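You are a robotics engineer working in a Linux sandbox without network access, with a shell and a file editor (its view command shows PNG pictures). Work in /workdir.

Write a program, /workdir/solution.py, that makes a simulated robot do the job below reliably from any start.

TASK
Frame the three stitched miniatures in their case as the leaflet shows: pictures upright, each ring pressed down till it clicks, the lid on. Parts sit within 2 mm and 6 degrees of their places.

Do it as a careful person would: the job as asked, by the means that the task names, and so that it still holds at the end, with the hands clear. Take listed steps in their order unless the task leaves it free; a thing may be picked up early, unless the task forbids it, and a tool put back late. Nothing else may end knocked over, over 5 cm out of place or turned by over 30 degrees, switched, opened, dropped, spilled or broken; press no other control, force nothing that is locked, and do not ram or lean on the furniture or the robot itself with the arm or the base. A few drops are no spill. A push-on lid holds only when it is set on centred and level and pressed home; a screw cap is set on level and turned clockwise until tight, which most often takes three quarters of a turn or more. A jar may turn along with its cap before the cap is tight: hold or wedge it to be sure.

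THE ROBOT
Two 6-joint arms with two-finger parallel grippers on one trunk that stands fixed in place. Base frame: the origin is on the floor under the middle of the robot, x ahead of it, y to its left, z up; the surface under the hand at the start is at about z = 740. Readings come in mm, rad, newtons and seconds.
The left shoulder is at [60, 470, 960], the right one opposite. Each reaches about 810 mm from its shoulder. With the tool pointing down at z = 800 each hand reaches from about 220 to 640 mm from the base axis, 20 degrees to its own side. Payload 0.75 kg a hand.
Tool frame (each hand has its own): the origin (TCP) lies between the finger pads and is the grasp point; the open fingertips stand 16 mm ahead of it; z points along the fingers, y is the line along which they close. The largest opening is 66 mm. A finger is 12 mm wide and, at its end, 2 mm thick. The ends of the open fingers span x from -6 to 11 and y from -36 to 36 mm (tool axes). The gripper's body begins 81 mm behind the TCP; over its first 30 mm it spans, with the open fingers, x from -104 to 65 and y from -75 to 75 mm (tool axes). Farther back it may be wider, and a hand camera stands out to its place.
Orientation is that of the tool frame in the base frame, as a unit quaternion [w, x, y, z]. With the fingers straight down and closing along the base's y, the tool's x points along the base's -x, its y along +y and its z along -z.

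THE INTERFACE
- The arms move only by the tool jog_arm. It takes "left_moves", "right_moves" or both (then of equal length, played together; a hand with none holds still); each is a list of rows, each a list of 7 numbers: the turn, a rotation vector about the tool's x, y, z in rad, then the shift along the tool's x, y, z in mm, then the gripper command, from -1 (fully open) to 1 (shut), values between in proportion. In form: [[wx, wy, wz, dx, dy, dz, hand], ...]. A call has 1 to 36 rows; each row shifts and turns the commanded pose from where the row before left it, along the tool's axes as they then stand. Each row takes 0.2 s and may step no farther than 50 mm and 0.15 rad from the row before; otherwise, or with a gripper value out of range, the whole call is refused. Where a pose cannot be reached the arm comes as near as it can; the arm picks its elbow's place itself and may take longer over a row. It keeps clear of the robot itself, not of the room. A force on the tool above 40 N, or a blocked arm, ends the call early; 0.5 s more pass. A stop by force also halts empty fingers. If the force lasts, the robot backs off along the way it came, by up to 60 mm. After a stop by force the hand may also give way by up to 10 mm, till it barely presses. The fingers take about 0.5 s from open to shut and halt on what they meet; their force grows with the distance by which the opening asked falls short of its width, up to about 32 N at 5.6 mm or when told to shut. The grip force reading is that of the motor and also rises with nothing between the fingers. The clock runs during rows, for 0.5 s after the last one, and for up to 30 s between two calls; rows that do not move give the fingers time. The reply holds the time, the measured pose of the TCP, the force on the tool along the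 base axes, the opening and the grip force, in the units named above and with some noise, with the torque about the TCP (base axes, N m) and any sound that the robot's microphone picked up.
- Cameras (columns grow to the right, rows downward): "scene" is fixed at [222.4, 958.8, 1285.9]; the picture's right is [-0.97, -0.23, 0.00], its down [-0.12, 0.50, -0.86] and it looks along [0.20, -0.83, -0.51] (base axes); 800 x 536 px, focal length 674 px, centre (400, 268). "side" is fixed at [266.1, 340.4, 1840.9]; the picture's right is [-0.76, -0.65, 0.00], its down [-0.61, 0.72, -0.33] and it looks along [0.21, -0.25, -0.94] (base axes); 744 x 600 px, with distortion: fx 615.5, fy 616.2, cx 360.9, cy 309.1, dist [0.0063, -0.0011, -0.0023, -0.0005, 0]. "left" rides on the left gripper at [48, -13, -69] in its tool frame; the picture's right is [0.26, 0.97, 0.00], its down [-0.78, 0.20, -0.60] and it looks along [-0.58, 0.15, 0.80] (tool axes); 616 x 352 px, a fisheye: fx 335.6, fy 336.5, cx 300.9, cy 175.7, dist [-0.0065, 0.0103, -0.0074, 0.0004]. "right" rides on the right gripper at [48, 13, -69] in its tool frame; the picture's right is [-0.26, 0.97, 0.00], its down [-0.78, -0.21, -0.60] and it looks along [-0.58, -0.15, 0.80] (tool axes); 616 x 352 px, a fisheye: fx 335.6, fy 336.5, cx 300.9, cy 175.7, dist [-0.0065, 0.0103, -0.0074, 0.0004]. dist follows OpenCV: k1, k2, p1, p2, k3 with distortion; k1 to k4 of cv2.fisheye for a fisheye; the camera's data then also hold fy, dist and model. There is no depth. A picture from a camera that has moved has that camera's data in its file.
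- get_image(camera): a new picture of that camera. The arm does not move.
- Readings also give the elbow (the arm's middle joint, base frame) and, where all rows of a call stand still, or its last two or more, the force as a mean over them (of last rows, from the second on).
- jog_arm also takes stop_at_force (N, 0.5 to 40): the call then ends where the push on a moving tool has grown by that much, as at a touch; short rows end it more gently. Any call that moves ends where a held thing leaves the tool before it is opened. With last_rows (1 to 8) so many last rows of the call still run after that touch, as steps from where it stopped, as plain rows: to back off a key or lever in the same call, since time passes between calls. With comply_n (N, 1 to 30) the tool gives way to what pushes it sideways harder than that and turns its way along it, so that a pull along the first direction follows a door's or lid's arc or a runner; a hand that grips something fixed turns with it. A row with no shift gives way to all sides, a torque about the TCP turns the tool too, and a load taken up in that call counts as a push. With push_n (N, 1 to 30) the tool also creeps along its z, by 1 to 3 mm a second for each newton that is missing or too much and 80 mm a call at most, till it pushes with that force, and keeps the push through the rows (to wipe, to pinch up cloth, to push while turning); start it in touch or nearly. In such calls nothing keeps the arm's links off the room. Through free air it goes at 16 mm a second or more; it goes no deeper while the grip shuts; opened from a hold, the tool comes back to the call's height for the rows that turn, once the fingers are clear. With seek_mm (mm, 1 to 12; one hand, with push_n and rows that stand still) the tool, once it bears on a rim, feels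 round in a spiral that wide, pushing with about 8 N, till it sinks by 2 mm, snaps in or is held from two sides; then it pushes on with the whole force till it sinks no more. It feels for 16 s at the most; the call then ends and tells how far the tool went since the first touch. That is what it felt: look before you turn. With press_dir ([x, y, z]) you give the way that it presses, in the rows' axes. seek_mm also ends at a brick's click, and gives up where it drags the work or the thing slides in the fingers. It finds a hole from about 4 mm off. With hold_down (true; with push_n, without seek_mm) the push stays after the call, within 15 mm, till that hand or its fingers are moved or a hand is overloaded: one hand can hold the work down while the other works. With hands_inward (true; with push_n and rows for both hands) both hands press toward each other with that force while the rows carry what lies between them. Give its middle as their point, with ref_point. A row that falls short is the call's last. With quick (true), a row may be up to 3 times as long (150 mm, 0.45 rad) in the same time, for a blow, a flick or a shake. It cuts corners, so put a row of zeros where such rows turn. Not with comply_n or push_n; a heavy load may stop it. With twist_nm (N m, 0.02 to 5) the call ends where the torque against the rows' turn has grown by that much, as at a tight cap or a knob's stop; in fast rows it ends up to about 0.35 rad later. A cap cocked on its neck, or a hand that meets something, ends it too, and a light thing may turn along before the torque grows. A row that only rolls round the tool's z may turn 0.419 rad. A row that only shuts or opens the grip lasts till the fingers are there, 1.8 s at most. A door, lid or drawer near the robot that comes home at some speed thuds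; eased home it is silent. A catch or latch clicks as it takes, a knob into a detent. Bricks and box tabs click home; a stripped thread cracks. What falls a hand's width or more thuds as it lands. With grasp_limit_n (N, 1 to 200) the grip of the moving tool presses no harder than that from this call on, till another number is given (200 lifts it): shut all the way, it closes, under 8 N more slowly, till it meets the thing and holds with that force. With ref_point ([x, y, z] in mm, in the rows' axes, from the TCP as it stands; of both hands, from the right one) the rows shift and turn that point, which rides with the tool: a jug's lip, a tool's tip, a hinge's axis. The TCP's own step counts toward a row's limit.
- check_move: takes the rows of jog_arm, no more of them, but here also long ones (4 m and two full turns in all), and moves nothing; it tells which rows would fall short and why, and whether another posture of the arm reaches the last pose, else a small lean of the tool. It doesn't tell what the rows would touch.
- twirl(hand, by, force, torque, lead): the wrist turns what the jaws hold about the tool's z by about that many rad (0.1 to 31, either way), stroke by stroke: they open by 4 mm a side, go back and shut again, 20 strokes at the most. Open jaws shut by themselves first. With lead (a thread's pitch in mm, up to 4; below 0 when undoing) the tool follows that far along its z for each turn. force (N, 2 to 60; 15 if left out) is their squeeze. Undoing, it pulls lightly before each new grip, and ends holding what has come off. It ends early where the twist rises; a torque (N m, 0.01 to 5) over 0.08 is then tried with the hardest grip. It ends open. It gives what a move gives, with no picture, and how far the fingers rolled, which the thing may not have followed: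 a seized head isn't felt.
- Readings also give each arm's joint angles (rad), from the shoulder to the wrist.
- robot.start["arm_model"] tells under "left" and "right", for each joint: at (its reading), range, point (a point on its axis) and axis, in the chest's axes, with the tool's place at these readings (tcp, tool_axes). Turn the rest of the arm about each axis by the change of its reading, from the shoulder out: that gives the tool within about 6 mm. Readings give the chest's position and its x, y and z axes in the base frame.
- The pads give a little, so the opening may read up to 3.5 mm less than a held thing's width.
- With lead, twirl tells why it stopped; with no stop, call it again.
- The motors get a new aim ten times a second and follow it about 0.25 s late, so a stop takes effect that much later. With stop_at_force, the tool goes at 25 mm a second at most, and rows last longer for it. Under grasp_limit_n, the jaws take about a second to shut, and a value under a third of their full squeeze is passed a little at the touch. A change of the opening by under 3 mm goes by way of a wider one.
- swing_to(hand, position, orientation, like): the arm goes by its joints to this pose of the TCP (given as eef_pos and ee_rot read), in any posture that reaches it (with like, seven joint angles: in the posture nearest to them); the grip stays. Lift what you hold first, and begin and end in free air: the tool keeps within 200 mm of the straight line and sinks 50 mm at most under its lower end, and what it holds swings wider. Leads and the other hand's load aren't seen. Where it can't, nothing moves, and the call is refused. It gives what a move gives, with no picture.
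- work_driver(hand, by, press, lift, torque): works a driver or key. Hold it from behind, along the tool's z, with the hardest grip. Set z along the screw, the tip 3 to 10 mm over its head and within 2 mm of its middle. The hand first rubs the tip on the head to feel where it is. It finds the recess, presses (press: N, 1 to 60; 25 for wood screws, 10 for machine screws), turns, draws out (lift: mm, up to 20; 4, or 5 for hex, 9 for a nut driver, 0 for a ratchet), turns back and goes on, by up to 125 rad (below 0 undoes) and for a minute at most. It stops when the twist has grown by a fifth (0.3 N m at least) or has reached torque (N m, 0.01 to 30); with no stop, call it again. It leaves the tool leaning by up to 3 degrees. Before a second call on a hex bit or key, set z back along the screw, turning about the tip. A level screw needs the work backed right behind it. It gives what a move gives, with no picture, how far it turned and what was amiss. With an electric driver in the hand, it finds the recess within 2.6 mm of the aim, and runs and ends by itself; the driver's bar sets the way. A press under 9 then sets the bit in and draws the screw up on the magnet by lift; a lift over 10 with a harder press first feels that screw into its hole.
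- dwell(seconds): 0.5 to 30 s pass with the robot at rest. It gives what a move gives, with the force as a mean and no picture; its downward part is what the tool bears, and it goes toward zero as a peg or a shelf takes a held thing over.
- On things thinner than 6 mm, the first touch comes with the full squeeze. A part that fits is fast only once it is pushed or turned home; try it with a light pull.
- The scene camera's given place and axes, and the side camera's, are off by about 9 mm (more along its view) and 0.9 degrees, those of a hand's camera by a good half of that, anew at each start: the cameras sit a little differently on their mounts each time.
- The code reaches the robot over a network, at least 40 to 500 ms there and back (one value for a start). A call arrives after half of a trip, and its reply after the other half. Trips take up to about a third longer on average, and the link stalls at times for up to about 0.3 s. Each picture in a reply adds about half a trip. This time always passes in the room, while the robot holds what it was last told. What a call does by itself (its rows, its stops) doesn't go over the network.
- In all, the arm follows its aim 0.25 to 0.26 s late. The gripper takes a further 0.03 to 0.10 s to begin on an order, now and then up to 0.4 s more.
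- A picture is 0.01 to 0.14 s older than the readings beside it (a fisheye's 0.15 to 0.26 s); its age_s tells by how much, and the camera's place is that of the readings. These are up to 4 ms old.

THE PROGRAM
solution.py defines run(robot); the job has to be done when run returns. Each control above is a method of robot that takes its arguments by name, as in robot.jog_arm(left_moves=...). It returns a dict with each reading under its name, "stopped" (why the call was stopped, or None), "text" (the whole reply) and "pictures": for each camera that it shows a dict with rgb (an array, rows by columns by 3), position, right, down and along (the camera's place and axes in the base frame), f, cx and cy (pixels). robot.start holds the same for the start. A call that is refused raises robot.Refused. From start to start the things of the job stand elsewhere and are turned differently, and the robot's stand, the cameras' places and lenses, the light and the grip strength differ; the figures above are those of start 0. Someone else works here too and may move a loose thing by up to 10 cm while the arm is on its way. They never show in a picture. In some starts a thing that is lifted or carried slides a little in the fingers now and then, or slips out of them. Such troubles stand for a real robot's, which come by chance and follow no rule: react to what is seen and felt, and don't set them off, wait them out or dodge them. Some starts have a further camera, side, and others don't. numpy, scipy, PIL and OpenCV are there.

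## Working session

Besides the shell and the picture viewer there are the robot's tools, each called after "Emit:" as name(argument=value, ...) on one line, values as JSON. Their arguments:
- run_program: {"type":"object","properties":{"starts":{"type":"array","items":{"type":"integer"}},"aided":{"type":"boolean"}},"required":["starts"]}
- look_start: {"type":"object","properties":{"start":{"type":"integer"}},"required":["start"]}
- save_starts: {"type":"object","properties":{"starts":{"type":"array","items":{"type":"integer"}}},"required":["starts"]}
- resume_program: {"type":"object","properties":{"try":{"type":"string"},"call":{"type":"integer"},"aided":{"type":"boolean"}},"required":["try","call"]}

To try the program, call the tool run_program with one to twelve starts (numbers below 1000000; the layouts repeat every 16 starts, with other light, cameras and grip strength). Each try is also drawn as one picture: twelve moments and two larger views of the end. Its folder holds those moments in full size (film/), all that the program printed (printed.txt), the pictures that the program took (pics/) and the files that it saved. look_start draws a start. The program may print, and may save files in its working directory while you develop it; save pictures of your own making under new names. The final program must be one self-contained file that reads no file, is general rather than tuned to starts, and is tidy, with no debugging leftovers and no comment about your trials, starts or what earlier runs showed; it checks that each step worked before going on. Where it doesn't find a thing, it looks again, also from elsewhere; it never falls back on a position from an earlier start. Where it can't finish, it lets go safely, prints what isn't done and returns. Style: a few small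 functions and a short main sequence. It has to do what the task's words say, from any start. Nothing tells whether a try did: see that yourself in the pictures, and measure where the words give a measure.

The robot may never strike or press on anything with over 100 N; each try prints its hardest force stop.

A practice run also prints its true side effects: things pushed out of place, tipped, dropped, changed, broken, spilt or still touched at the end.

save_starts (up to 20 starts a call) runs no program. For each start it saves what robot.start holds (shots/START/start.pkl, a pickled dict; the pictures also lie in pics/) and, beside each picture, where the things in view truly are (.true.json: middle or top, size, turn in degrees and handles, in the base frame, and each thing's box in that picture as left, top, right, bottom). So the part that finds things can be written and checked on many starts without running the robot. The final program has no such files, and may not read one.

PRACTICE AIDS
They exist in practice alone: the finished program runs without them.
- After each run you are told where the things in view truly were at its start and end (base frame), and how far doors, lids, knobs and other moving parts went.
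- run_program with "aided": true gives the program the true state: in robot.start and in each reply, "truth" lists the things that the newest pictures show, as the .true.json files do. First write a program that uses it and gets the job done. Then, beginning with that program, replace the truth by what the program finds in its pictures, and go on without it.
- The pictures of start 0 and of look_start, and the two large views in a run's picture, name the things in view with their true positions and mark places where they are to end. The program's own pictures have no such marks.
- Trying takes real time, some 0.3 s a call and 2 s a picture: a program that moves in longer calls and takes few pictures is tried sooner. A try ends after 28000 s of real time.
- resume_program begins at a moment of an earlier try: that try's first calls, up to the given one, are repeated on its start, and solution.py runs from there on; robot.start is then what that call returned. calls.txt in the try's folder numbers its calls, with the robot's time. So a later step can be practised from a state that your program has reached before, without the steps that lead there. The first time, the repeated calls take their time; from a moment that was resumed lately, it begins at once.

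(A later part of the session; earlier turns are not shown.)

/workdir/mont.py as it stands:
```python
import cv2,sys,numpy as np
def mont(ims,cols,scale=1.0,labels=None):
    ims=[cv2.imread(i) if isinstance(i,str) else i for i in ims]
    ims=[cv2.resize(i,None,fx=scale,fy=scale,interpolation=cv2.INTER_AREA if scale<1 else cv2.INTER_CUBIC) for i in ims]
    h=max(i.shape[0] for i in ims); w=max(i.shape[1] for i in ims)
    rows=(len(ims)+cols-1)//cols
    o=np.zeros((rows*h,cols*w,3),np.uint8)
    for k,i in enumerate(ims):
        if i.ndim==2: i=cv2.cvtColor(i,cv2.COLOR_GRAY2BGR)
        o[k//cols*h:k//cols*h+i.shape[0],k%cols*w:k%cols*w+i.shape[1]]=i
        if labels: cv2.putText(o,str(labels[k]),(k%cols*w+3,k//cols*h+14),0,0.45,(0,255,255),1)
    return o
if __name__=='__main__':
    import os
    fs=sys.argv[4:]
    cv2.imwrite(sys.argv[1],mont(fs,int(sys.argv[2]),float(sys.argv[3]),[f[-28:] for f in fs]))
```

```bash
cd /workdir; cat src/e_plan.py src/f_work.py src/z_main.py; cat dev/dbg.py
```

```text
# ---------------------------------------------------------------- choosing a grip

Plan = namedtuple("Plan", "cost arm grip goal")


@cache
def grips(part):
    """The tool's poses, in a part's frame, for pinching its sides, and how awkward each is."""
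    heading, lean = np.array(list(product(range(0, 360, 15), range(-20, 51, 5)))).T * DEG
    poses = [shift(z=part.pinch + 3.6 * abs(np.sin(b))) @ pointing(a, b) @ inv(TIP) for a, b in zip(heading, lean)]
    is_round = part.handle.power == 2 and np.ptp(part.handle.half) == 0
    askew = 0 if is_round else 4 * np.sqrt(abs(np.sin(2 * heading)))
    return np.array(poses), (lean / np.where(lean < 0, 0.25, 0.5)) ** 2 + askew


def span(part, grip):
    """A part's width between the fingers."""
    return 2 / norm(unit(grip[:2, 1]) / part.handle.half, part.handle.power)


def crowding(tools, width, others):
    """By how much the open hand, in these poses, lacks room."""
    fingers = np.array([[x, side * (width / 2 + out), z] for x in (-2, 10) for side in (-1, 1)
                        for out, z in ((3, 16.4), (9, 16.4), (13, 8), (20, -8))])
    return sum(np.maximum(0.5 - clearance(tools, fingers, others), 0)
               + np.maximum(8 - clearance(tools, BODY, others), 0) / 2)


def best_plan(bench, part, start, goals, limit=20):
    """The arm and the grip that take a part from start to one of the goals most easily."""
    (held, awkward), plans = grips(part), []
    for arm in bench.arms:
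        taking = awkward * (2 if BASE.holds(goals[0][:3, 3]) else 1) + arm.strain(start @ held)
        can = taking < limit
        for goal in goals if can.any() else ():
            costs = taking[can] + arm.strain(goal @ held[can])
            plans += [Plan(cost, arm, grip, goal) for cost, grip in zip(costs, held[can])]
    best = Plan(99, None, None, None)
    for plan in sorted(plans, key=lambda plan: plan.cost)[:600]:
        if plan.cost >= min(best.cost, limit):
            break
        tools = np.array([start, shift(z=2.5) @ plan.goal]) @ plan.grip
        cost = plan.cost + crowding(tools, span(part, plan.grip), bench.others(part))
        best = min(best, plan._replace(cost=cost), key=lambda plan: plan.cost)
    return best


def turned(at, ways):
    return [at @ turn(z=2 * np.pi * k / ways) for k in range(ways)]


def stopovers(bench, part):
    """Free, level poses in which a part can be put down on its way; the handiest come first."""
    start, home, poses = part.pose[:3, 3], part.home[:3, 3], []
    room = np.vstack([part.underside(), part.outline.grown(9).edges(0, 36)[:, :3]])

    def detour(spot):
        stretch = max(bench.nearest_arm(end).bearing(spot)[1] for end in (start, home))
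        return 4 * max(stretch, 560) + norm(start[:2] - spot) + norm(home[:2] - spot)
    for spot in sorted(product((-185, -165, -87, -40), range(-440, 441, 40)), key=detour):
        for at in turned(shift(*spot), 8):
            heights = ground(apply(at, room), bench.others(part))
            if np.ptp(heights) == 0 and heights[0] <= 0:
                poses.append(shift(z=heights[0]) @ at)
        if len(poses) >= 32:
            break
    return poses


def choose_plan(bench, part):
    """Straight to its home if one grip serves; else to a stopover, for another grip or hand."""
    homes = turned(part.home, min(part.ways, 12))
    plan = best_plan(bench, part, part.pose, homes)
    for rank, stop in enumerate(stopovers(bench, part) if plan.cost > 1.5 else ()):
        toll = 1.2 + 0.01 * rank
        first = best_plan(bench, part, part.pose, [stop], plan.cost - toll)
        cost = toll + first.cost + best_plan(bench, part, stop, homes, plan.cost - toll - first.cost).cost
        plan = min(plan, first._replace(cost=cost), key=lambda plan: plan.cost)
    if plan.cost > 15:
        raise Setback("no hand can get at it")
    dbg.log("PLAN", part.name, plan.arm.side, plan.cost, "lean", np.degrees(np.arcsin(-plan.grip[2, 0])), plan.goal)  #DBG
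    return plan


# ---------------------------------------------------------------- handling a part

SHOULDER = np.eye(6)[1]


def sight(arm, view, part, expected, reach=8, model=None):
    """Fits a part that is near its expected pose, close to the hand."""
    pivots = [arm.tool @ TIP @ turn(y=a * DEG) @ inv(arm.tool @ TIP) for a in (0, -5, 5)]
    fit = view.find(model or part.edges, [pivot @ expected for pivot in pivots], (5, 5, 3, 4, 4, 6), reach)
    dbg.draw(view, model or part.edges, fit, part.name)  #DBG
    dbg.tag("sight", part.name, expected, fit.pose, fit.score)  #DBG
    dbg.sc = fit.score  #DBG
    if fit.score < 0.45:
        raise Setback("it is not where it should be")
    part.pose = fit.pose
    return fit.pose


def pick(plan, part):
    """Takes hold of a part, checking its place in the fingers before they close."""
    arm, width = plan.arm, span(part, plan.grip)
    arm.opening, arm.trim = min(width + 13 if width > 30 else 40, 66), np.zeros(6)
    arm.travel(part.pose @ plan.grip @ shift(z=-32))
    sight(arm, arm.look(), part, part.pose, 24)
    dbg.log("pre", dbg.sc, part.pose, dbg.true(part.name))  #DBG
    for _ in range(4):
        target = part.pose @ plan.grip

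        def close_enough(tool, slack=1):
            return all(abs((inv(part.pose) @ tool @ TIP - plan.grip @ TIP)[:3, 3]) < slack * np.array([1.3, 1.3, 0.6]))
        arm.settle(target, close_enough)
        sight(arm, arm.look(), part, part.pose)
        dbg.log("at", dbg.sc, part.pose, (inv(part.pose) @ arm.tool @ TIP - plan.grip @ TIP)[:3, 3])  #DBG
        if close_enough(arm.tool, 1.5):
            break
    else:
        raise Setback("the fingers do not get round it")
    arm.grip(0)
    held = inv(arm.tool) @ part.pose
    dbg.log("width", arm.width, width, dbg.r[arm.side + "_gripper_force"])  #DBG
    if abs(arm.width + 1.5 - width) > 5:
        raise Setback("the fingers missed it")
    arm.move(shift(z=15) @ arm.tool, pace=8)
    sight(arm, arm.look(), part, arm.tool @ held, 16)
    dbg.log("held", dbg.sc, plan.grip @ inv(arm.tool) @ part.pose, arm.width)  #DBG


def carry(bench, arm, part, goal):
    """Takes a held part to a pose, no higher than what lies on the way demands."""
    held = inv(arm.tool) @ part.pose
    reach = norm(part.outline.half) + 5
    way = np.linspace(part.pose[:3, 3], goal[:3, 3], 40)[:, None, None] + plane((-reach, reach), (-reach, reach), 0, 8)
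    height = ground(way, bench.others(part)).max() + 14
    ends = [shift(z=max(0, height - at[2, 3])) @ at for at in (part.pose, goal)]
    arm.move(*[at @ inv(held) for at in (*ends, goal)], pace=20)
    part.pose = arm.tool @ held


def measure(bench, arm, part, expected, model=None):
    """Where a part is in the case as one picture shows both, and where that shows the case."""
    view = arm.look()
    sight(arm, view, part, expected, 12, model)
    near = [other for other in bench.others() if other is part or other.done]
    case = view.without(other.corners() for other in near if other.kind != "lid")
    fit = case.find(case_edges, [np.eye(4)], (2, 2, 2, 0.5, 0.5, 0.5), 6)
    dbg.draw(case, case_edges, fit, "case")  #DBG
    dbg.log("  measure", dbg.sc, inv(fit.pose) @ part.pose, "case", fit.score, fit.pose, dbg.true(part.name))  #DBG
    return inv(fit.pose) @ part.pose, fit.pose


def line_up(bench, arm, part, entry):
    """Holds a part just over its home, so that lowering the shoulder alone takes it in."""
    arm.trim = np.zeros(6)
    for attempt in range(6):
        case = measure(bench, arm, part, part.pose)[1]
        held, goal = inv(arm.tool) @ part.pose, case @ entry
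        entering = arm.joints_for(goal @ inv(held))
        hover = arm.true_pose(entering - 0.006 * SHOULDER, arm.errors)
        fall = (hover @ held - goal)[:3, 3]

        def close_enough(tool):
            miss = (tool @ held - goal)[:3, 3]
            return norm(miss - fall * miss[2] / fall[2]) < 0.45 and miss[2] < 7
        miss = (part.pose - goal)[:3, 3]  #DBG
        dbg.log("hover", miss - fall * miss[2] / fall[2], miss[2])  #DBG
        if close_enough(arm.tool):
            break
        arm.settle(hover, close_enough)
        part.pose = arm.tool @ held
    return held, case


def seat(bench, plan, part):
    arm = plan.arm
    entry = shift(z=part.depth) @ plan.goal
    carry(bench, arm, part, shift(z=12) @ entry)
    held, case = line_up(bench, arm, part, entry)
    aim = inverse(arm.aim)
    down = (part.pose[2, 3] - entry[2, 3] + 3) / 600
    rest = arm.joints_for(shift(z=-2) @ plan.goal @ inv(held)) - arm.joints_for(entry @ inv(held))
    arm.send([aim + SHOULDER * down * s for s in (0.33, 0.66, 1)] + [aim + SHOULDER * down + rest * s for s in (0.5, 1, 1)])
    dbg.log("down", arm.tool @ held, np.array(dbg.r[arm.side + "_force"]))  #DBG
    measure(bench, arm, part, arm.tool @ held, part.upper_edges)
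    aim = inverse(arm.aim)
    arm.send([aim + np.array([0, 0, 0, np.cos(k), np.sin(k), 0.5 * np.sin(1.7 * k)]) * min(0.01 + 0.001 * k, 0.004 * (24 - k)) for k in range(25)])
    dbg.log("wiggled", arm.tool @ held, np.array(dbg.r[arm.side + "_force"]))  #DBG
    measure(bench, arm, part, arm.tool @ held, part.upper_edges)
    if part.kind == "ring":
        for force in (5, 12, 20, 28):
            text = arm.send([inverse(arm.aim)] * 6, push_n=force, press_dir=(-arm.tool[2, :3]).tolist())
            dbg.log("pressed", force, arm.tool @ held, np.array(dbg.r[arm.side + "_force"]))  #DBG
            arm.aim = arm.read
            if "click" in text:
                break
    arm.grip(arm.width + 12)
    arm.move(shift(z=8) @ arm.tool, shift(z=8) @ arm.tool @ shift(z=-22), pace=8)
    arm.grip(66)
    dbg.log("released")  #DBG
    part.pose = measure(bench, arm, part, plan.goal, part.upper_edges)[0]
    part.done = True


def set_down(bench, arm, part, goal):
    carry(bench, arm, part, shift(z=10) @ goal)
    held = inv(arm.tool) @ sight(arm, arm.look(), part, part.pose, 16)
    arm.move(shift(z=-3) @ goal @ inv(held), pace=4)
    part.pose = goal
    arm.grip(arm.width + 12)
    arm.move(shift(z=30) @ arm.tool, pace=10)
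    arm.opening = 66


def put_in(bench, part):
    for _ in range(3):
        try:
            bench.find(part)
            plan = choose_plan(bench, part)
            bench.use(plan.arm)
            pick(plan, part)
            if BASE.holds(plan.goal[:3, 3]):
                return seat(bench, plan, part)
            set_down(bench, plan.arm, part, plan.goal)
        except Setback as why:
            dbg.log("SETBACK", why)  #DBG
            for arm in bench.arms:
                arm.grip(66)


def run(robot):
    dbg.start(robot, globals())  #DBG
    bench = Bench(robot)
    for arm in bench.arms:
        arm.park()
    for arm in bench.arms:
        calibrate(arm)
    bench.search(bench.parts, (0, -5000, 0))
    for part in bench.parts:
        put_in(bench, part)
    for arm in bench.arms:
        arm.park()
    dbg.finish()  #DBG
import numpy as np, cv2, pickle, sys, os, time
sys.path.insert(0,'/workdir')
from mont import mont
from scipy.spatial.transform import Rotation
cv2.setNumThreads(1)
np.set_printoptions(precision=2,suppress=True,linewidth=250)
def paint(v,items,scale=1,gamma=0.7,crop=None):
    im=cv2.resize((255*(np.clip(v.rgb[...,::-1],0,255)/255)**gamma).astype(np.uint8),None,fx=scale,fy=scale,interpolation=cv2.INTER_CUBIC)
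    for it in items:
        for x in v.trace(it[0],it[1])[1]:
            x=(x+0.5)*scale-0.5;cv2.circle(im,(int(x[0]*16),int(x[1]*16)),9,it[2] if len(it)>2 else(255,0,0),-1,cv2.LINE_AA,4)
    if crop:
        c=v.pixels(items[0][1][:3,3]+[0,0,5])*scale;im=cv2.getRectSubPix(im,(int(crop*scale),)*2,(round(c[0]),round(c[1])))
    return im
def fmt(x):
    if isinstance(x,np.ndarray) and x.shape==(4,4): x=np.r_[x[:3,3],Rotation.from_matrix(x[:3,:3]).as_euler('XYZ',degrees=True)]
    if isinstance(x,np.ndarray): return '['+' '.join('%.1f'%v for v in x.ravel())+']'
    return '%.2f'%x if isinstance(x,(float,np.floating)) else str(x)
def short(n): return n.replace(' frame','').replace(' miniature','').replace('case lid','lid')
class Dbg:
    f=None
    def start(s,robot,g):
        s.f=open('log.txt','w');s.views=[];s.t0=time.time();s.T=0;s.g=g;os.makedirs('o',exist_ok=True);s.truth={};s.seen(robot.start);s.im=None;s.vf=open('views.pkl','wb');s.calls=0
        gi=robot.get_image
        def get_image(**k):
            r=gi(**k);s.seen(r);s.pic=r['pictures'][k['camera']];s.calls+=1;return r
        try: robot.get_image=get_image
        except Exception as e: print(e)
    def seen(s,r):
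        for t in r.get('truth') or []: s.truth[short(t['name'])]=t
    def true(s,n):
        if n not in s.truth: return ''
        t=s.truth[n];c=s.truth['miniature case']['centre'];return 'TRUE'+fmt(np.r_[np.subtract(t['centre'],[c[0],c[1],748.6+t['size'][2]/2]),t['tilt'],(t['yaw']+270)%360-180])
    def log(s,*a):
        if s.f: print('%4d %4d c%d v%d'%(time.time()-s.t0,s.T,s.calls,len(s.views)-1),*map(fmt,a),file=s.f,flush=True)
    def reply(s,arm,r):
        s.T=r['time_s'];s.calls+=1;s.r=r;n=[l for l in r['text'].split('\n') if l and not l.startswith(('stops so far','left_','right_','chest','time','left joints','right joints'))]
        if n: s.log('NOTE',*n)
    def view(s,arm,v):
        v.id=len(s.views);s.views.append(1);s.im=None
        p=dict(s.pic);p['rgb']=cv2.imencode('.png',p['rgb'])[1]
        pickle.dump(dict(id=v.id,side=arm.side,pic=p,camera=v.camera,tool=arm.tool,width=arm.width,truth=dict(s.truth),white=getattr(v,'white',0)),s.vf);s.vf.flush()
    def tag(s,*t):
        if s.f: pickle.dump(dict(id=len(s.views)-1,tag=t),s.vf);s.vf.flush()
    def draw(s,v,model,fit,txt=''):
        if not s.f: return
        if s.im is None: s.im=paint(v,[],1.5);s.k=0
        col=[(255,0,0),(0,255,0),(0,0,255),(255,0,255)][s.k%4];s.k+=1
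        for x in v.trace(model,fit.pose)[1]:
            x=(x+0.5)*1.5-0.5;cv2.circle(s.im,(int(x[0]*16),int(x[1]*16)),9,col,-1,cv2.LINE_AA,4)
        cv2.putText(s.im,'v%d %s %.2f'%(v.id,txt,fit.score),(5,540-18*s.k),0,0.55,(0,255,255),1);cv2.imwrite('o/%03d.jpg'%v.id,s.im)
    def finish(s): s.log('END cpu',time.process_time())
dbg=Dbg()
def views(d,S,sel=None):
    out={}
    with open(d+'/views.pkl','rb') as f:
        while 1:
            try: x=pickle.load(f)
            except Exception: break
            if 'tag' in x: out[x['id']]['tags'].append(x['tag'])
            else: out[x['id']]=x;x['tags']=[]
    for x in out.values():
        if sel is None or (x['id'] in sel if not isinstance(sel,str) else any(t[0]==sel for t in x['tags'])):
            p=dict(x['pic']);p['rgb']=cv2.imdecode(p['rgb'],1)
            v=S.View(p,x['camera']).without(S.apply(x['tool'],b) for b in S.finger_bodies(x['width']));v.x=x;v.id=x['id'];v.white=x['white'];yield v
```

```bash
cd /workdir; ls runs runs/*; cat geo.py; cat geo2.py; cat mont.py; cat lint.py
```

```text
runs:
002_start0
003_start0
004_start0
004_start13
004_start4
004_start9
005_start12
005_start5
005_start6
006_start12
006_start5
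006_start6
007_start0
007_start7
008_start0
008_start11
009_start0
009_start2
010_start2

runs/002_start0:
calls.txt
film
film.png
log.pkl
pics
printed.txt
solution.py

runs/003_start0:
calls.txt
film
film.png
log.pkl
pics
printed.txt
solution.py

runs/004_start0:
calls.txt
film
film.png
log.pkl
pics
printed.txt
solution.py

runs/004_start13:
calls.txt
film
film.png
log.pkl
pics
printed.txt
solution.py

runs/004_start4:
calls.txt
film
film.png
log.pkl
pics
printed.txt
solution.py

runs/004_start9:
calls.txt
film
film.png
log.pkl
pics
printed.txt
solution.py

runs/005_start12:
calls.txt
film
film.png
out.txt
pics
printed.txt
solution.py

runs/005_start5:
calls.txt
film
film.png
out.txt
pics
printed.txt
solution.py

runs/005_start6:
calls.txt
film
film.png
out.txt
pics
printed.txt
solution.py

runs/006_start12:
calls.txt
film
film.png
log.pkl
out.txt
pics
printed.txt
solution.py

runs/006_start5:
calls.txt
film
film.png
log.pkl
out.txt
pics
printed.txt
solution.py

runs/006_start6:
calls.txt
film
film.png
log.pkl
out.txt
pics
printed.txt
solution.py

runs/007_start0:
calls.txt
film
film.png
log.pkl
out.npy
pics
printed.txt
solution.py

runs/007_start7:
calls.txt
film
film.png
log.pkl
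out.npy
pics
printed.txt
solution.py

runs/008_start0:
calls.txt
film
film.png
log.txt
o
pics
printed.txt
solution.py
views.pkl

runs/008_start11:
calls.txt
film
film.png
log.txt
o
pics
printed.txt
solution.py
views.pkl

runs/009_start0:
film
film.png
pics
printed.txt
solution.py

runs/009_start2:
film
film.png
pics
printed.txt
solution.py

runs/010_start2:
calls.txt
film
film.png
log.txt
o
pics
printed.txt
solution.py
views.pkl
import sys; sys.path[:0]=['dev','src']
from a_base import *
from dbg import *
import kin,vis
# generic bundle adjustment of shape parameters
def bundle(model,g0,sg,obs,lee,sigs=(3,2,2,1.5,1.5,1,1,1,1,1,1,1,1)):
    g=np.array(g0,float);n0=len(g)
    for sig in sigs:
        S=np.diag(1/np.array(sg,float)**2);b=S@(g0-g);back=[]
        for o in obs:
            v,T=o['v'],o['T'];eye=apply(inv(T),v.camera[:3,3]);E=model(g,eye,o)
            P=apply(T,E[:,:3]);k=v.shows(v.pixels(P));P,p,n,w0=v.trace(lambda e:E,T);r,w=v.match(p,n,sig);o['sc']=w@w0/w0.sum();o['rms']=np.sqrt(w@r**2/w.sum());w=w*w0/sig**2*4
            gg=np.transpose([((v.pixels(P+0.1*a)-p)*n).sum(1)*10 for a in T[:3,:3].T]);J=np.c_[gg,np.cross(E[k,:3],gg)];Jg=[]
            for e in np.eye(n0):
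                F=model(g+e*1e-5,eye,o);Jg.append(((F-E)[k,:3]*gg).sum(1)*1e5 if len(F)==len(E) and abs(F-E).max()<1e-3 else 0*r)
            Jg=np.transpose(Jg);pr=np.diag(1/(np.array(o.get('lee',lee))*[1,1,1,DEG,DEG,DEG])**2)
            A=J.T@(J*w[:,None])+pr;a=J.T@(w*r)-pr@vector_of(inv(o['T0'])@T);B=J.T@(Jg*w[:,None])
            S=S+Jg.T@(Jg*w[:,None])-B.T@inv(A)@B;b=b+Jg.T@(w*r)-B.T@inv(A)@a;back.append((A,a,B))
        d=np.linalg.solve(S,b);g+=d
        for o,(A,a,B) in zip(obs,back): o['T']=o['T']@pose(*np.linalg.solve(A,a-B@d))
    print(g,np.sqrt(np.diag(inv(S))),np.median([o['rms'] for o in obs]));print(np.array([o['sc'] for o in obs]));return g
def load(sel):
    obs=[]
    for s in(5,6,12):
        L=pickle.load(open(f'runs/006_start{s}/log.pkl','rb'));tr={t['name']:t for t in L['start']['truth']}
        for p in L['pics']:
            if sel(p['tag']) and not(s==6 and p['tag']=='oval frame ring'):
                t=tr[p['tag']];v=View(p['c'],kin.camT(p['c']));u=vis.View(p['c']);vis.finger_mask(u,kin.mount(p['h']),66);v.clear=cv2.erode(u.clear,np.ones((15,15)))
                h=8 if 'frame' in p['tag'] else 13 if 'mini' in p['tag'] else 49
                T=pose(*t['centre'],0,0,(t['turn']+90)*DEG if 'turn' in t else (t['yaw']+90)*DEG)@shift(z=-h/2)
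                obs.append(dict(v=v,T=T,T0=T,n=p['tag'],s=s,t=t))
    return obs
def init(model,g,obs):
    for o in obs:
        m=lambda e:model(g,e,o);v=o['v']
        o['T']=max((Fit([v],m,o['T0'],(15,15,10,8,8,5),v.slide(m,o['T0']@d,36)) for d in[np.eye(4),turn(.2),turn(-.2),turn(0,.2),turn(0,-.2),shift(z=8),shift(z=-8)]),key=lambda f:f.score).pose;v.maps=None
def outl(o,g,k=0):
    n=o['n'].split()[0]
    return Outline(g[0]+k,g[1]+k,2) if n in('oval','posy') else Outline(g[2]+k,g[2]+k,2) if n in('round','moon') else Outline(g[3]+k,g[3]+k,g[4])
def tray(g,eye,o):
    O=outl(o,g);return np.vstack([O.edges(g[5]),facing(O.edges(0),eye),O.grown(-g[6]).hollow(g[5],g[7],eye)])
if __name__=='__main__':
  ims=[]
  for kind,fl in(('back',5),('ring',0)):
    obs=load(lambda n:kind in n);g=np.array([28.5,23.5,26.5,25,4.3,8,4.3,fl]);init(tray,g,obs)
    g=bundle(tray,g,[1,1,1e-3,1,1,2,2,2],obs,(15,15,10,8,8,5))
    ims+=[draw(o['v'],[(lambda e:tray(g,e,o),o['T'])],2,crop=140) for o in obs[1::2]]
  cv2.imwrite('v/a.jpg',mont(ims,6))
from geo import *
def mini(g,eye,o):
    O=outl(o,g);E=O.edges(0);top,rw,rh=g[5:8]
    out=np.cross(E[:,3:],[0,0,1]);C=E[:,:3]-rw*out+[0,0,top-rh];d=eye-C
    a=np.arctan2(-(d*out).sum(1)*rh,d[:,2]*rw)+np.arcsin(1/np.hypot((d*out).sum(1)/rw,d[:,2]/rh))*-1
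    P=C+out*rw*np.cos(a)[:,None]+np.outer(np.sin(a),[0,0,rh])
    return np.c_[np.where(a[:,None]>0,P,E[:,:3]),E[:,3:]]
def lid(g,eye,o):
    a,b,h,w,kr,kh=g;O=Outline(a,b);K=Outline(kr,kr,2);I=O.grown(-w)
    return np.vstack([O.edges(h),facing(O.edges(0),eye),I.hollow(h,0,eye),K.edges(kh,24),facing(K.edges(h,24),eye)])
if __name__=='__main__':
    obs=load(lambda n:n.endswith('miniature'));g=np.array([23.5,18.5,21.5,19.75,4,12,4,4]);init(mini,g,obs)
    for o in obs: o['lee']=(15,15,10,2,2,2) if o['t']['tilt']<2 else(15,15,10,9,9,3)
    g=bundle(mini,g,[1e-3,1,1e-3,1e-3,1,2,2,2],obs,0)
    ims=[draw(o['v'],[(lambda e:mini(g,e,o),o['T'])],2.5,crop=112,gamma=1) for o in obs]
    cv2.imwrite('v/a.jpg',mont(ims,6));pickle.dump(obs,open('dev/minis.pkl','wb'))
    obs=load(lambda n:'lid' in n);g=np.array([44.5,110.5,33,5,8,49]);init(lid,g,obs)
    g=bundle(lid,g,[1,1e-3,4,2,2,2],obs,(15,15,10,8,8,5),(6,5,5,4,4,3,3,3,2,2,1.5,1,1,1,1))
    cv2.imwrite('v/b.jpg',mont([draw(o['v'],[(lambda e:lid(g,e,o),o['T'])],1.4) for o in obs[::3]],2))
import cv2,sys,numpy as np
def mont(ims,cols,scale=1.0,labels=None):
    ims=[cv2.imread(i) if isinstance(i,str) else i for i in ims]
    ims=[cv2.resize(i,None,fx=scale,fy=scale,interpolation=cv2.INTER_AREA if scale<1 else cv2.INTER_CUBIC) for i in ims]
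    h=max(i.shape[0] for i in ims); w=max(i.shape[1] for i in ims)
    rows=(len(ims)+cols-1)//cols
    o=np.zeros((rows*h,cols*w,3),np.uint8)
    for k,i in enumerate(ims):
        if i.ndim==2: i=cv2.cvtColor(i,cv2.COLOR_GRAY2BGR)
        o[k//cols*h:k//cols*h+i.shape[0],k%cols*w:k%cols*w+i.shape[1]]=i
        if labels: cv2.putText(o,str(labels[k]),(k%cols*w+3,k//cols*h+14),0,0.45,(0,255,255),1)
    return o
if __name__=='__main__':
    import os
    fs=sys.argv[4:]
    cv2.imwrite(sys.argv[1],mont(fs,int(sys.argv[2]),float(sys.argv[3]),[f[-28:] for f in fs]))
import ast,builtins,sys
src=open(sys.argv[1] if sys.argv[1:] else '/workdir/dev/sol.py').read();t=ast.parse(src)
st={n.id for n in ast.walk(t) if isinstance(n,ast.Name) and not isinstance(n.ctx,ast.Load)}|{n.name for n in ast.walk(t) if isinstance(n,(ast.FunctionDef,ast.ClassDef,ast.ExceptHandler))}|{n.arg for n in ast.walk(t) if isinstance(n,ast.arg)}|{(n.asname or n.name) for n in ast.walk(t) if isinstance(n,ast.alias)}
ld={n.id for n in ast.walk(t) if isinstance(n,ast.Name) and isinstance(n.ctx,ast.Load)};at={n.attr for n in ast.walk(t) if isinstance(n,ast.Attribute)}
print('undefined',ld-st-set(dir(builtins)),'unused',st-ld-at-{'__init__','run',None})
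```

```bash
cd /workdir; d=$(ls -d runs/010*); grep -n "PLAN\|down\|wiggled\|pressed\|released\|NOTE\|SETBACK\|measure" $d/log.txt | cut -c1-230 | head -150
```

```text
47: 294  199 c85 v31 PLAN oval back left 2.60 lean 25.00 [-185.0 120.0 -8.6 -0.0 0.0 0.0]
54: 332  224 c99 v36 PLAN oval back right 0.50 lean 10.00 [0.0 68.0 14.3 -0.0 0.0 180.0]
62: 375  263 c116 v41   measure 0.77 [1.1 68.8 32.3 -0.0 -0.2 -179.5] case 0.79 [0.0 -0.1 -0.9 -0.2 -0.0 -0.0] TRUE[2.0 69.0 30.4 0.0 0.0]
65: 389  272 c121 v42   measure 0.82 [0.7 68.8 20.4 -0.1 -1.0 -179.9] case 0.77 [-0.0 0.0 -0.3 -0.2 -0.0 0.0] TRUE[2.0 69.0 19.4 1.0 0.0]
67: 393  274 c122 v42 down [0.7 68.4 18.6 -0.2 -1.0 -179.8] [-1.2 -1.0 11.4]
68: 395  274 c123 v43   measure 0.83 [1.1 68.9 20.0 0.4 -3.2 -180.0] case 0.77 [0.2 -0.1 -0.2 -0.2 0.0 -0.0] TRUE[3.0 69.0 18.4 4.0 0.0]
69: 404  281 c124 v43 wiggled [1.5 68.2 16.0 -0.3 -1.1 -179.6] [3.4 4.1 12.2]
70: 406  281 c125 v44   measure 0.83 [0.8 68.2 19.1 -0.7 -5.3 -179.9] case 0.77 [0.3 0.4 -0.2 -0.2 -0.0 -0.2] TRUE[2.0 68.0 18.4 5.0 -1.0]
71: 414  288 c128 v44 released
72: 415  288 c129 v45   measure 0.88 [0.3 68.2 19.7 -0.3 -5.1 -179.9] case 0.78 [0.6 0.3 -0.7 -0.2 -0.0 -0.2] TRUE[1.0 68.0 18.4 5.0 0.0]
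74: 425  297 c132 v46 PLAN round back left 1.62 lean 0.00 [-185.0 120.0 -8.6 -0.0 0.0 0.0]
81: 469  332 c149 v51 PLAN round back right 0.21 lean 0.00 [0.0 0.0 14.3 -0.0 0.0 -30.0]
87: 497  356 c160 v55   measure 0.77 [-1.7 -0.3 29.1 0.6 0.5 -30.0] case 0.83 [1.0 0.3 -0.3 -0.2 -0.1 -0.3] TRUE[-2.0 -2.0 27.4 1.0 104.0]
90: 519  371 c168 v56   measure 0.81 [0.9 0.6 23.1 0.3 -0.1 -30.0] case 0.80 [0.6 0.4 -0.4 -0.3 -0.1 -0.3] TRUE[1.0 -1.0 21.4 0.0 104.0]
93: 524  373 c170 v57   measure 0.81 [0.7 0.7 23.0 0.3 -0.2 -30.1] case 0.81 [0.6 0.4 -0.5 -0.3 -0.1 -0.3] TRUE[1.0 -1.0 21.4 0.0 103.0]
96: 542  386 c177 v58   measure 0.82 [0.8 0.7 23.1 0.2 -0.5 -29.9] case 0.81 [0.7 0.3 -0.3 -0.3 -0.1 -0.3] TRUE[1.0 -1.0 21.4 1.0 103.0]
99: 550  390 c180 v59   measure 0.84 [0.6 0.8 22.5 0.1 -0.0 -30.3] case 0.81 [0.7 0.3 -0.6 -0.3 -0.1 -0.3] TRUE[1.0 -1.0 21.4 0.0 103.0]
102: 560  397 c184 v60   measure 0.81 [1.3 1.1 22.4 0.3 -0.3 -29.8] case 0.81 [0.7 0.4 -0.5 -0.2 -0.1 -0.3] TRUE[1.0 0.0 21.4 0.0 103.0]
104: 564  400 c185 v60 down [1.6 1.5 19.9 0.2 -0.1 -30.0] [-7.2 -4.9 14.0]
105: 566  400 c186 v61   measure 0.80 [0.6 1.0 20.8 0.2 -0.2 -29.8] case 0.82 [0.9 0.4 -0.4 -0.2 -0.1 -0.3] TRUE[1.0 0.0 19.4 0.0 103.0]
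106: 576  406 c187 v61 wiggled [3.8 1.5 19.7 0.4 -0.8 -29.7] [-1.5 -1.6 15.1]
107: 578  406 c188 v62   measure 0.81 [2.7 1.3 20.7 0.2 -0.8 -29.5] case 0.82 [0.9 0.3 -0.6 -0.2 -0.2 -0.2] TRUE[3.0 0.0 19.4 1.0 104.0]
108: 584  412 c191 v62 released
109: 586  412 c192 v63   measure 0.84 [2.7 1.2 20.5 0.1 -6.8 -29.6] case 0.84 [0.8 0.8 -0.4 -0.2 -0.2 -0.1] TRUE[2.0 0.0 18.4 7.0 104.0]
111: 594  420 c194 v64 PLAN square back right 0.12 lean 0.00 [0.0 -68.0 14.3 -0.0 0.0 0.0]
117: 615  435 c203 v68   measure 0.75 [-2.1 -68.1 30.5 0.6 -0.1 -0.2] case 0.82 [0.9 0.4 -0.3 -0.1 0.1 -0.1] TRUE[-2.0 -69.0 29.4 0.0 0.0]
120: 638  452 c212 v69   measure 0.83 [0.4 -67.1 21.2 0.2 -0.3 0.1] case 0.83 [0.9 0.7 -0.4 -0.1 -0.0 -0.1] TRUE[0.0 -68.0 20.4 0.0 0.0]
123: 648  459 c216 v70   measure 0.84 [0.1 -67.1 21.1 0.2 -0.0 -0.1] case 0.83 [1.4 0.6 -0.4 -0.1 -0.1 -0.2] TRUE[0.0 -68.0 20.4 0.0 0.0]
126: 653  461 c218 v71   measure 0.84 [1.1 -67.7 21.6 -0.0 -0.4 -0.2] case 0.85 [1.0 0.5 -0.3 -0.0 0.0 -0.2] TRUE[1.0 -69.0 20.4 0.0 0.0]
128: 656  464 c219 v71 down [1.8 -66.9 16.0 0.3 -0.2 -0.1] [-8.8 -6.0 10.7]
129: 658  464 c220 v72   measure 0.83 [0.4 -67.3 16.4 0.2 -0.1 0.0] case 0.84 [1.3 0.6 -0.4 -0.1 0.0 -0.2] TRUE[0.0 -68.0 15.4 0.0 0.0]
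130: 670  470 c221 v72 wiggled [2.0 -66.9 16.0 0.1 -0.2 0.2] [-3.7 -1.8 12.6]
131: 672  470 c222 v73   measure 0.85 [0.4 -67.2 16.5 -0.0 -0.1 0.4] case 0.83 [1.5 0.5 -0.4 -0.1 -0.0 -0.1] TRUE[0.0 -68.0 15.4 0.0 0.0]
132: 678  478 c225 v73 released
133: 680  478 c226 v74   measure 0.87 [0.1 -67.1 16.7 0.0 -0.2 0.4] case 0.82 [1.2 0.3 -0.2 0.0 0.2 -0.1] TRUE[0.0 -68.0 15.4 0.0 0.0]
135: 687  483 c228 v75 PLAN posy right 3.54 lean 10.00 [-87.0 40.0 0.0 -0.0 0.0 180.0]
142: 720  511 c244 v80 PLAN posy right 2.15 lean 10.00 [0.0 68.0 18.9 -0.0 0.0 0.0]
152: 762  550 c263 v86   measure 0.87 [-1.1 67.4 33.1 0.8 -0.0 0.4] case 0.75 [0.9 0.8 -0.5 -0.1 -0.2 -0.1] TRUE[1.0 67.0 30.9 2.0 0.0]
155: 790  566 c272 v87   measure 0.85 [-0.3 68.9 24.3 0.0 0.5 0.5] case 0.74 [1.3 0.9 -0.5 -0.1 -0.1 -0.1] TRUE[1.0 69.0 21.9 1.0 0.0]
158: 803  573 c276 v88   measure 0.86 [1.1 69.0 24.9 0.2 -1.2 -0.3] case 0.75 [1.0 0.9 -0.4 -0.2 0.1 -0.1] TRUE[3.0 69.0 22.9 2.0 0.0]
161: 812  577 c279 v89   measure 0.87 [0.5 69.4 25.1 0.4 -0.3 -0.3] case 0.75 [1.0 0.9 -0.7 -0.2 0.1 -0.1] TRUE[2.0 69.0 22.9 1.0 0.0]
164: 822  582 c282 v90   measure 0.87 [0.5 68.8 25.1 0.3 -0.4 -0.2] case 0.75 [1.0 1.1 -0.7 -0.2 0.1 -0.0] TRUE[2.0 69.0 22.9 1.0 0.0]
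166: 827  585 c283 v90 down [1.7 69.3 23.9 0.1 -0.2 -0.2] [-5.1 -4.1 12.4]
167: 829  585 c284 v91   measure 0.85 [0.6 68.8 24.8 -0.0 -1.2 -0.5] case 0.77 [1.2 0.8 -0.4 -0.2 0.1 -0.0] TRUE[2.0 69.0 22.9 2.0 0.0]
168: 840  591 c285 v91 wiggled [1.8 69.4 22.8 0.2 -0.1 0.0] [2.9 3.4 14.6]
169: 842  591 c286 v92   measure 0.82 [1.0 68.9 24.1 0.1 -3.9 0.2] case 0.75 [1.1 1.0 -0.6 -0.2 0.1 -0.1] TRUE[2.0 69.0 21.9 4.0 0.0]
170: 849  597 c289 v92 released
171: 851  597 c290 v93   measure 0.85 [-1.7 67.2 22.9 -0.4 0.7 1.8] case 0.75 [1.2 1.0 -0.6 -0.2 -0.0 -0.0] TRUE[0.0 67.0 19.9 0.0 1.0]
173: 865  607 c293 v94 PLAN moon left 3.87 lean 0.00 [-165.0 120.0 -8.6 -0.0 0.0 135.0]
182: 914  649 c313 v100 PLAN moon right 2.45 lean 10.00 [0.0 0.0 18.9 -0.0 0.0 0.0]
190: 956  687 c329 v105   measure 0.84 [-2.1 -2.2 32.0 0.1 -0.4 -0.2] case 0.80 [0.9 0.6 -0.3 -0.1 0.0 -0.0] TRUE[-1.0 -2.0 29.9 0.0 0.0]
193: 971  696 c334 v106   measure 0.85 [0.5 0.8 24.5 0.4 -2.3 -0.7] case 0.75 [0.8 0.6 -0.4 -0.0 0.0 0.0] TRUE[2.0 1.0 22.9 2.0 -1.0]
195: 976  699 c335 v106 down [1.6 0.9 23.2 0.3 -2.0 -0.3] [-13.0 -9.7 17.7]
196: 978  699 c336 v107   measure 0.84 [1.3 0.9 23.3 0.9 -5.6 -0.4] case 0.75 [1.2 0.7 -0.6 -0.0 0.1 0.0] TRUE[2.0 1.0 21.9 5.0 0.0]
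197: 991  705 c337 v107 wiggled [2.9 1.5 23.0 0.5 -2.2 -0.3] [-4.8 -3.8 19.5]
198: 993  705 c338 v108   measure 0.82 [2.5 1.6 23.6 1.7 -6.3 -0.4] case 0.79 [1.2 0.8 -0.3 -0.0 0.0 0.0] TRUE[3.0 1.0 21.9 6.0 0.0]
199:1002  712 c341 v108 released
200:1003  712 c342 v109   measure 0.84 [1.1 0.7 24.2 1.8 -5.8 3.0] case 0.74 [1.2 1.1 -0.4 -0.1 0.0 0.0] TRUE[2.0 1.0 22.9 6.0 3.0]
202:1008  715 c344 v110 PLAN sampler right 0.02 lean 0.00 [0.0 -68.0 18.9 -0.0 0.0 0.0]
210:1040  739 c358 v115   measure 0.77 [-5.6 -71.8 28.8 -0.7 -0.1 0.4] case 0.73 [1.9 -0.1 -0.0 0.1 0.5 -0.1] TRUE[-5.0 -74.0 27.9 1.0 -180.0]
213:1058  751 c365 v116   measure 0.77 [1.3 -68.4 25.2 0.1 0.2 0.1] case 0.78 [1.4 0.6 -0.2 0.1 0.3 -0.2] TRUE[2.0 -69.0 23.9 1.0 -180.0]
216:1063  754 c367 v117   measure 0.75 [-0.2 -67.2 24.6 0.1 -0.3 0.1] case 0.73 [1.7 0.6 0.1 0.3 0.2 -0.2] TRUE[0.0 -68.0 22.9 0.0 -180.0]
219:1073  761 c371 v118   measure 0.73 [0.6 -67.7 22.4 0.2 -0.1 -0.2] case 0.76 [1.6 0.5 -0.0 0.1 0.3 -0.2] TRUE[1.0 -68.0 21.9 0.0 -180.0]
222:1078  763 c373 v119   measure 0.76 [0.9 -67.4 25.4 0.7 -0.4 -0.2] case 0.72 [1.6 0.8 -0.5 -0.3 0.1 -0.1] TRUE[1.0 -68.0 23.9 0.0 -180.0]
224:1082  766 c374 v119 down [3.4 -66.5 24.2 0.7 -0.3 -0.3] [-7.5 -4.3 15.9]
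225:1084  766 c375 v120   measure 0.77 [1.1 -67.8 24.1 0.5 -0.4 0.3] case 0.72 [2.0 0.9 -0.5 -0.4 0.1 -0.0] TRUE[2.0 -68.0 23.9 1.0 -180.0]
226:1096  772 c376 v120 wiggled [4.2 -65.6 23.7 0.7 -0.3 -0.1] [-0.5 0.7 15.4]
227:1099  772 c377 v121   measure 0.75 [2.3 -66.9 24.0 0.0 -1.6 0.0] case 0.74 [1.7 0.9 -0.5 -0.4 0.1 -0.1] TRUE[3.0 -67.0 23.9 1.0 -180.0]
228:1106  778 c380 v121 released
229:1108  778 c381 v122   measure 0.81 [-1.1 -67.1 21.5 0.1 0.1 0.4] case 0.77 [1.6 0.8 -0.1 -0.2 0.2 -0.0] TRUE[-1.0 -67.0 19.9 0.0 -180.0]
231:1115  784 c383 v123 PLAN oval ring right 0.29 lean 10.00 [0.0 68.0 21.8 -0.0 0.0 0.0]
239:1165  830 c407 v127 NOTE stopped in row 16 (right hand): the held thing left the tool; the commanded pose is now the measured one
240:1165  830 c407 v127 SETBACK stopped in row 16 (right hand): the held thing left the tool; the commanded pose is now the measured one
243:1185  844 c415 v130 PLAN oval ring right 0.29 lean 10.00 [0.0 68.0 21.8 -0.0 0.0 0.0]
251:1218  869 c429 v135   measure 0.85 [-0.8 65.9 50.5 0.3 -0.6 -0.3] case 0.71 [1.4 1.3 -0.5 -0.2 -0.1 -0.0] TRUE[1.0 66.0 49.4 1.0 -1.0]
254:1242  886 c438 v136   measure 0.83 [0.2 68.9 37.0 0.5 -0.4 -0.3] case 0.73 [1.2 1.2 -0.6 -0.3 -0.0 -0.1] TRUE[2.0 69.0 35.4 1.0 -1.0]
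257:1256  896 c444 v137   measure 0.83 [1.1 69.4 35.9 0.2 -0.4 -0.1] case 0.74 [1.2 1.0 -0.5 -0.3 -0.0 -0.1] TRUE[3.0 69.0 34.4 1.0 -1.0]
259:1260  899 c445 v137 down [3.4 70.4 29.9 0.2 -0.4 0.3] [-3.0 -2.2 14.4]
260:1262  899 c446 v138   measure 0.85 [1.3 69.4 32.3 -2.8 3.2 0.5] case 0.74 [1.4 1.1 -0.6 -0.2 0.0 -0.1] TRUE[4.0 70.0 30.4 4.0 -1.0]
261:1274  905 c447 v138 NOTE heard: snap
262:1274  905 c447 v138 wiggled [1.2 69.8 20.9 -0.3 -0.0 0.2] [0.5 0.3 8.7]
263:1276  905 c448 v139   measure 0.79 [-0.9 68.7 25.3 -1.8 0.9 -0.1] case 0.75 [1.7 1.1 -0.7 -0.2 -0.1 -0.1] TRUE[1.0 69.0 24.4 1.0 -1.0]
264:1282  908 c449 v139 pressed 5 [1.1 69.7 20.5 -0.3 0.1 0.1] [3.5 3.2 8.2]
265:1285  910 c450 v139 pressed 12 [1.3 69.5 19.7 -0.3 -0.0 0.0] [-1.8 -1.2 13.3]
266:1288  912 c451 v139 pressed 20 [1.6 69.6 19.2 -0.0 -0.1 -0.1] [-5.7 -4.5 20.1]
267:1292  914 c452 v139 pressed 28 [1.9 69.9 18.9 0.1 -0.4 -0.2] [-10.0 -8.5 31.3]
268:1294  915 c453 v139 NOTE stops so far: 1, the hardest at 40 N stopped in row 1 (right hand): the force on the tool passed its limit at 40 N (the readings are from after the stop); the commanded pose is now the measured one
269:1294  915 c453 v139 SETBACK stopped in row 1 (right hand): the force on the tool passed its limit at 40 N (the readings are from after the stop); the commanded pose is now the measured one
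270:1295  917 c454 v139 NOTE stops so far: 1, the hardest at 40 N
271:1296  919 c455 v139 NOTE stops so far: 1, the hardest at 40 N
272:1298  922 c456 v139 NOTE stops so far: 1, the hardest at 40 N
274:1300  922 c457 v140 PLAN oval ring right 0.75 lean 15.00 [0.0 68.0 21.8 -0.0 0.0 0.0]
275:1302  925 c458 v140 NOTE stops so far: 1, the hardest at 40 N
277:1305  928 c460 v141 NOTE stops so far: 1, the hardest at 40 N
278:1306  930 c461 v141 NOTE stops so far: 1, the hardest at 40 N
279:1307  932 c462 v141 NOTE stops so far: 1, the hardest at 40 N
280:1309  934 c463 v141 NOTE stops so far: 1, the hardest at 40 N
281:1311  936 c464 v141 NOTE stops so far: 1, the hardest at 40 N
282:1312  938 c465 v141 NOTE stops so far: 1, the hardest at 40 N
285:1315  941 c467 v142 NOTE stops so far: 1, the hardest at 40 N
286:1317  943 c468 v142 NOTE stops so far: 1, the hardest at 40 N
287:1319  945 c469 v142 NOTE stops so far: 1, the hardest at 40 N
290:1323  947 c471 v143 NOTE stops so far: 1, the hardest at 40 N
292:1325  948 c472 v143 NOTE stops so far: 1, the hardest at 40 N
294:1329  950 c474 v144 NOTE stops so far: 1, the hardest at 40 N
295:1331  950 c475 v145   measure 0.69 [-3.2 66.7 42.0 0.2 0.7 -0.1] case 0.73 [1.5 1.5 -0.5 -0.1 -0.2 0.0] TRUE[-2.0 67.0 40.4 1.0 0.0]
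297:1334  953 c476 v145 NOTE stops so far: 1, the hardest at 40 N
298:1337  955 c477 v145 NOTE stops so far: 1, the hardest at 40 N
299:1340  957 c478 v145 NOTE stops so far: 1, the hardest at 40 N
300:1342  959 c479 v145 NOTE stops so far: 1, the hardest at 40 N
301:1345  961 c480 v145 NOTE stops so far: 1, the hardest at 40 N
303:1347  961 c481 v146   measure 0.70 [0.6 69.3 34.2 0.2 -0.0 -0.1] case 0.73 [1.5 1.4 -0.7 -0.1 -0.2 0.0] TRUE[2.0 70.0 33.4 1.0 0.0]
305:1350  964 c482 v146 NOTE stops so far: 1, the hardest at 40 N
306:1352  966 c483 v146 NOTE stops so far: 1, the hardest at 40 N
308:1353  966 c484 v147   measure 0.70 [0.8 69.8 35.1 0.2 -0.2 0.3] case 0.74 [1.4 1.2 -0.7 -0.1 -0.3 -0.1] TRUE[2.0 70.0 33.4 1.0 0.0]
310:1356  969 c485 v147 NOTE stops so far: 1, the hardest at 40 N
312:1357  969 c486 v148   measure 0.70 [0.2 68.9 33.5 0.3 -0.2 -0.3] case 0.73 [1.3 1.2 -0.4 -0.1 -0.3 -0.0] TRUE[1.0 69.0 32.4 1.0 0.0]
314:1359  971 c487 v148 NOTE stops so far: 1, the hardest at 40 N
315:1361  973 c488 v148 NOTE stops so far: 1, the hardest at 40 N
317:1363  973 c489 v149   measure 0.70 [0.8 69.4 35.8 0.3 -0.4 0.2] case 0.73 [1.6 1.3 -0.6 -0.1 -0.2 -0.0] TRUE[2.0 70.0 34.4 1.0 0.0]
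319:1365  976 c490 v149 NOTE stops so far: 1, the hardest at 40 N
320:1365  976 c490 v149 down [-0.0 69.0 24.7 -0.4 0.0 0.3] [-6.8 -5.2 13.5]
321:1367  976 c491 v150   measure 0.78 [-1.6 68.3 25.5 1.7 -0.9 -3.8] case 0.69 [1.6 1.3 -1.2 -0.1 -0.2 -0.0] TRUE[0.0 69.0 23.4 0.0 0.0]
322:1377  983 c492 v150 NOTE stops so far: 1, the hardest at 40 N
323:1377  983 c492 v150 wiggled [1.9 69.1 21.3 -0.2 -0.2 0.7] [-4.0 -4.1 9.5]
324:1378  983 c493 v151   measure 0.76 [-1.4 68.3 24.8 0.8 0.3 -3.5] case 0.70 [1.6 1.3 -0.8 -0.1 -0.2 -0.0] TRUE[0.0 69.0 23.4 0.0 -1.0]
325:1382  985 c494 v151 NOTE stops so far: 1, the hardest at 40 N
326:1382  985 c494 v151 pressed 5 [2.0 69.2 21.3 -0.2 -0.2 0.7] [-5.3 -5.2 6.6]
327:1385  987 c495 v151 NOTE stops so far: 1, the hardest at 40 N
328:1385  987 c495 v151 pressed 12 [2.3 69.4 21.1 -0.2 -0.3 0.5] [-8.7 -7.3 14.2]
329:1389  989 c496 v151 NOTE stops so far: 1, the hardest at 40 N
330:1389  989 c496 v151 pressed 20 [2.7 69.6 20.2 -0.3 -0.5 0.4] [-6.2 -4.6 22.1]
331:1394  991 c497 v151 NOTE stops so far: 1, the hardest at 40 N
332:1394  991 c497 v151 pressed 28 [3.4 69.8 18.8 -0.2 -0.9 0.5] [-11.3 -9.1 30.2]
333:1396  992 c498 v151 NOTE stops so far: 2, the hardest at 40 N stopped in row 1 (right hand): the force on the tool passed its limit at 40 N (the readings are from after the stop); the commanded pose is now the measured one
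334:1396  992 c498 v151 SETBACK stopped in row 1 (right hand): the force on the tool passed its limit at 40 N (the readings are from after the stop); the commanded pose is now the measured one
335:1398  994 c499 v151 NOTE stops so far: 2, the hardest at 40 N
336:1400  996 c500 v151 NOTE stops so far: 2, the hardest at 40 N
337:1404 1000 c501 v151 NOTE stops so far: 2, the hardest at 40 N
339:1407 1000 c502 v152 PLAN round ring right 0.00 lean 0.00 [0.0 0.0 21.8 -0.0 0.0 0.0]
340:1409 1004 c503 v152 NOTE stops so far: 2, the hardest at 40 N
342:1412 1007 c505 v153 NOTE stops so far: 2, the hardest at 40 N
343:1413 1009 c506 v153 NOTE stops so far: 2, the hardest at 40 N
344:1414 1011 c507 v153 NOTE stops so far: 2, the hardest at 40 N
347:1418 1013 c509 v154 NOTE stops so far: 2, the hardest at 40 N
349:1419 1014 c510 v154 NOTE stops so far: 2, the hardest at 40 N
351:1426 1020 c512 v155 NOTE stops so far: 2, the hardest at 40 N
352:1428 1020 c513 v156   measure 0.83 [-5.0 -1.5 44.0 -0.1 0.2 -0.1] case 0.75 [1.8 1.6 -0.1 -0.2 0.3 -0.1] TRUE[-4.0 -3.0 42.4 0.0 98.0]
354:1430 1022 c514 v156 NOTE stops so far: 2, the hardest at 40 N
355:1433 1024 c515 v156 NOTE stops so far: 2, the hardest at 40 N
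```

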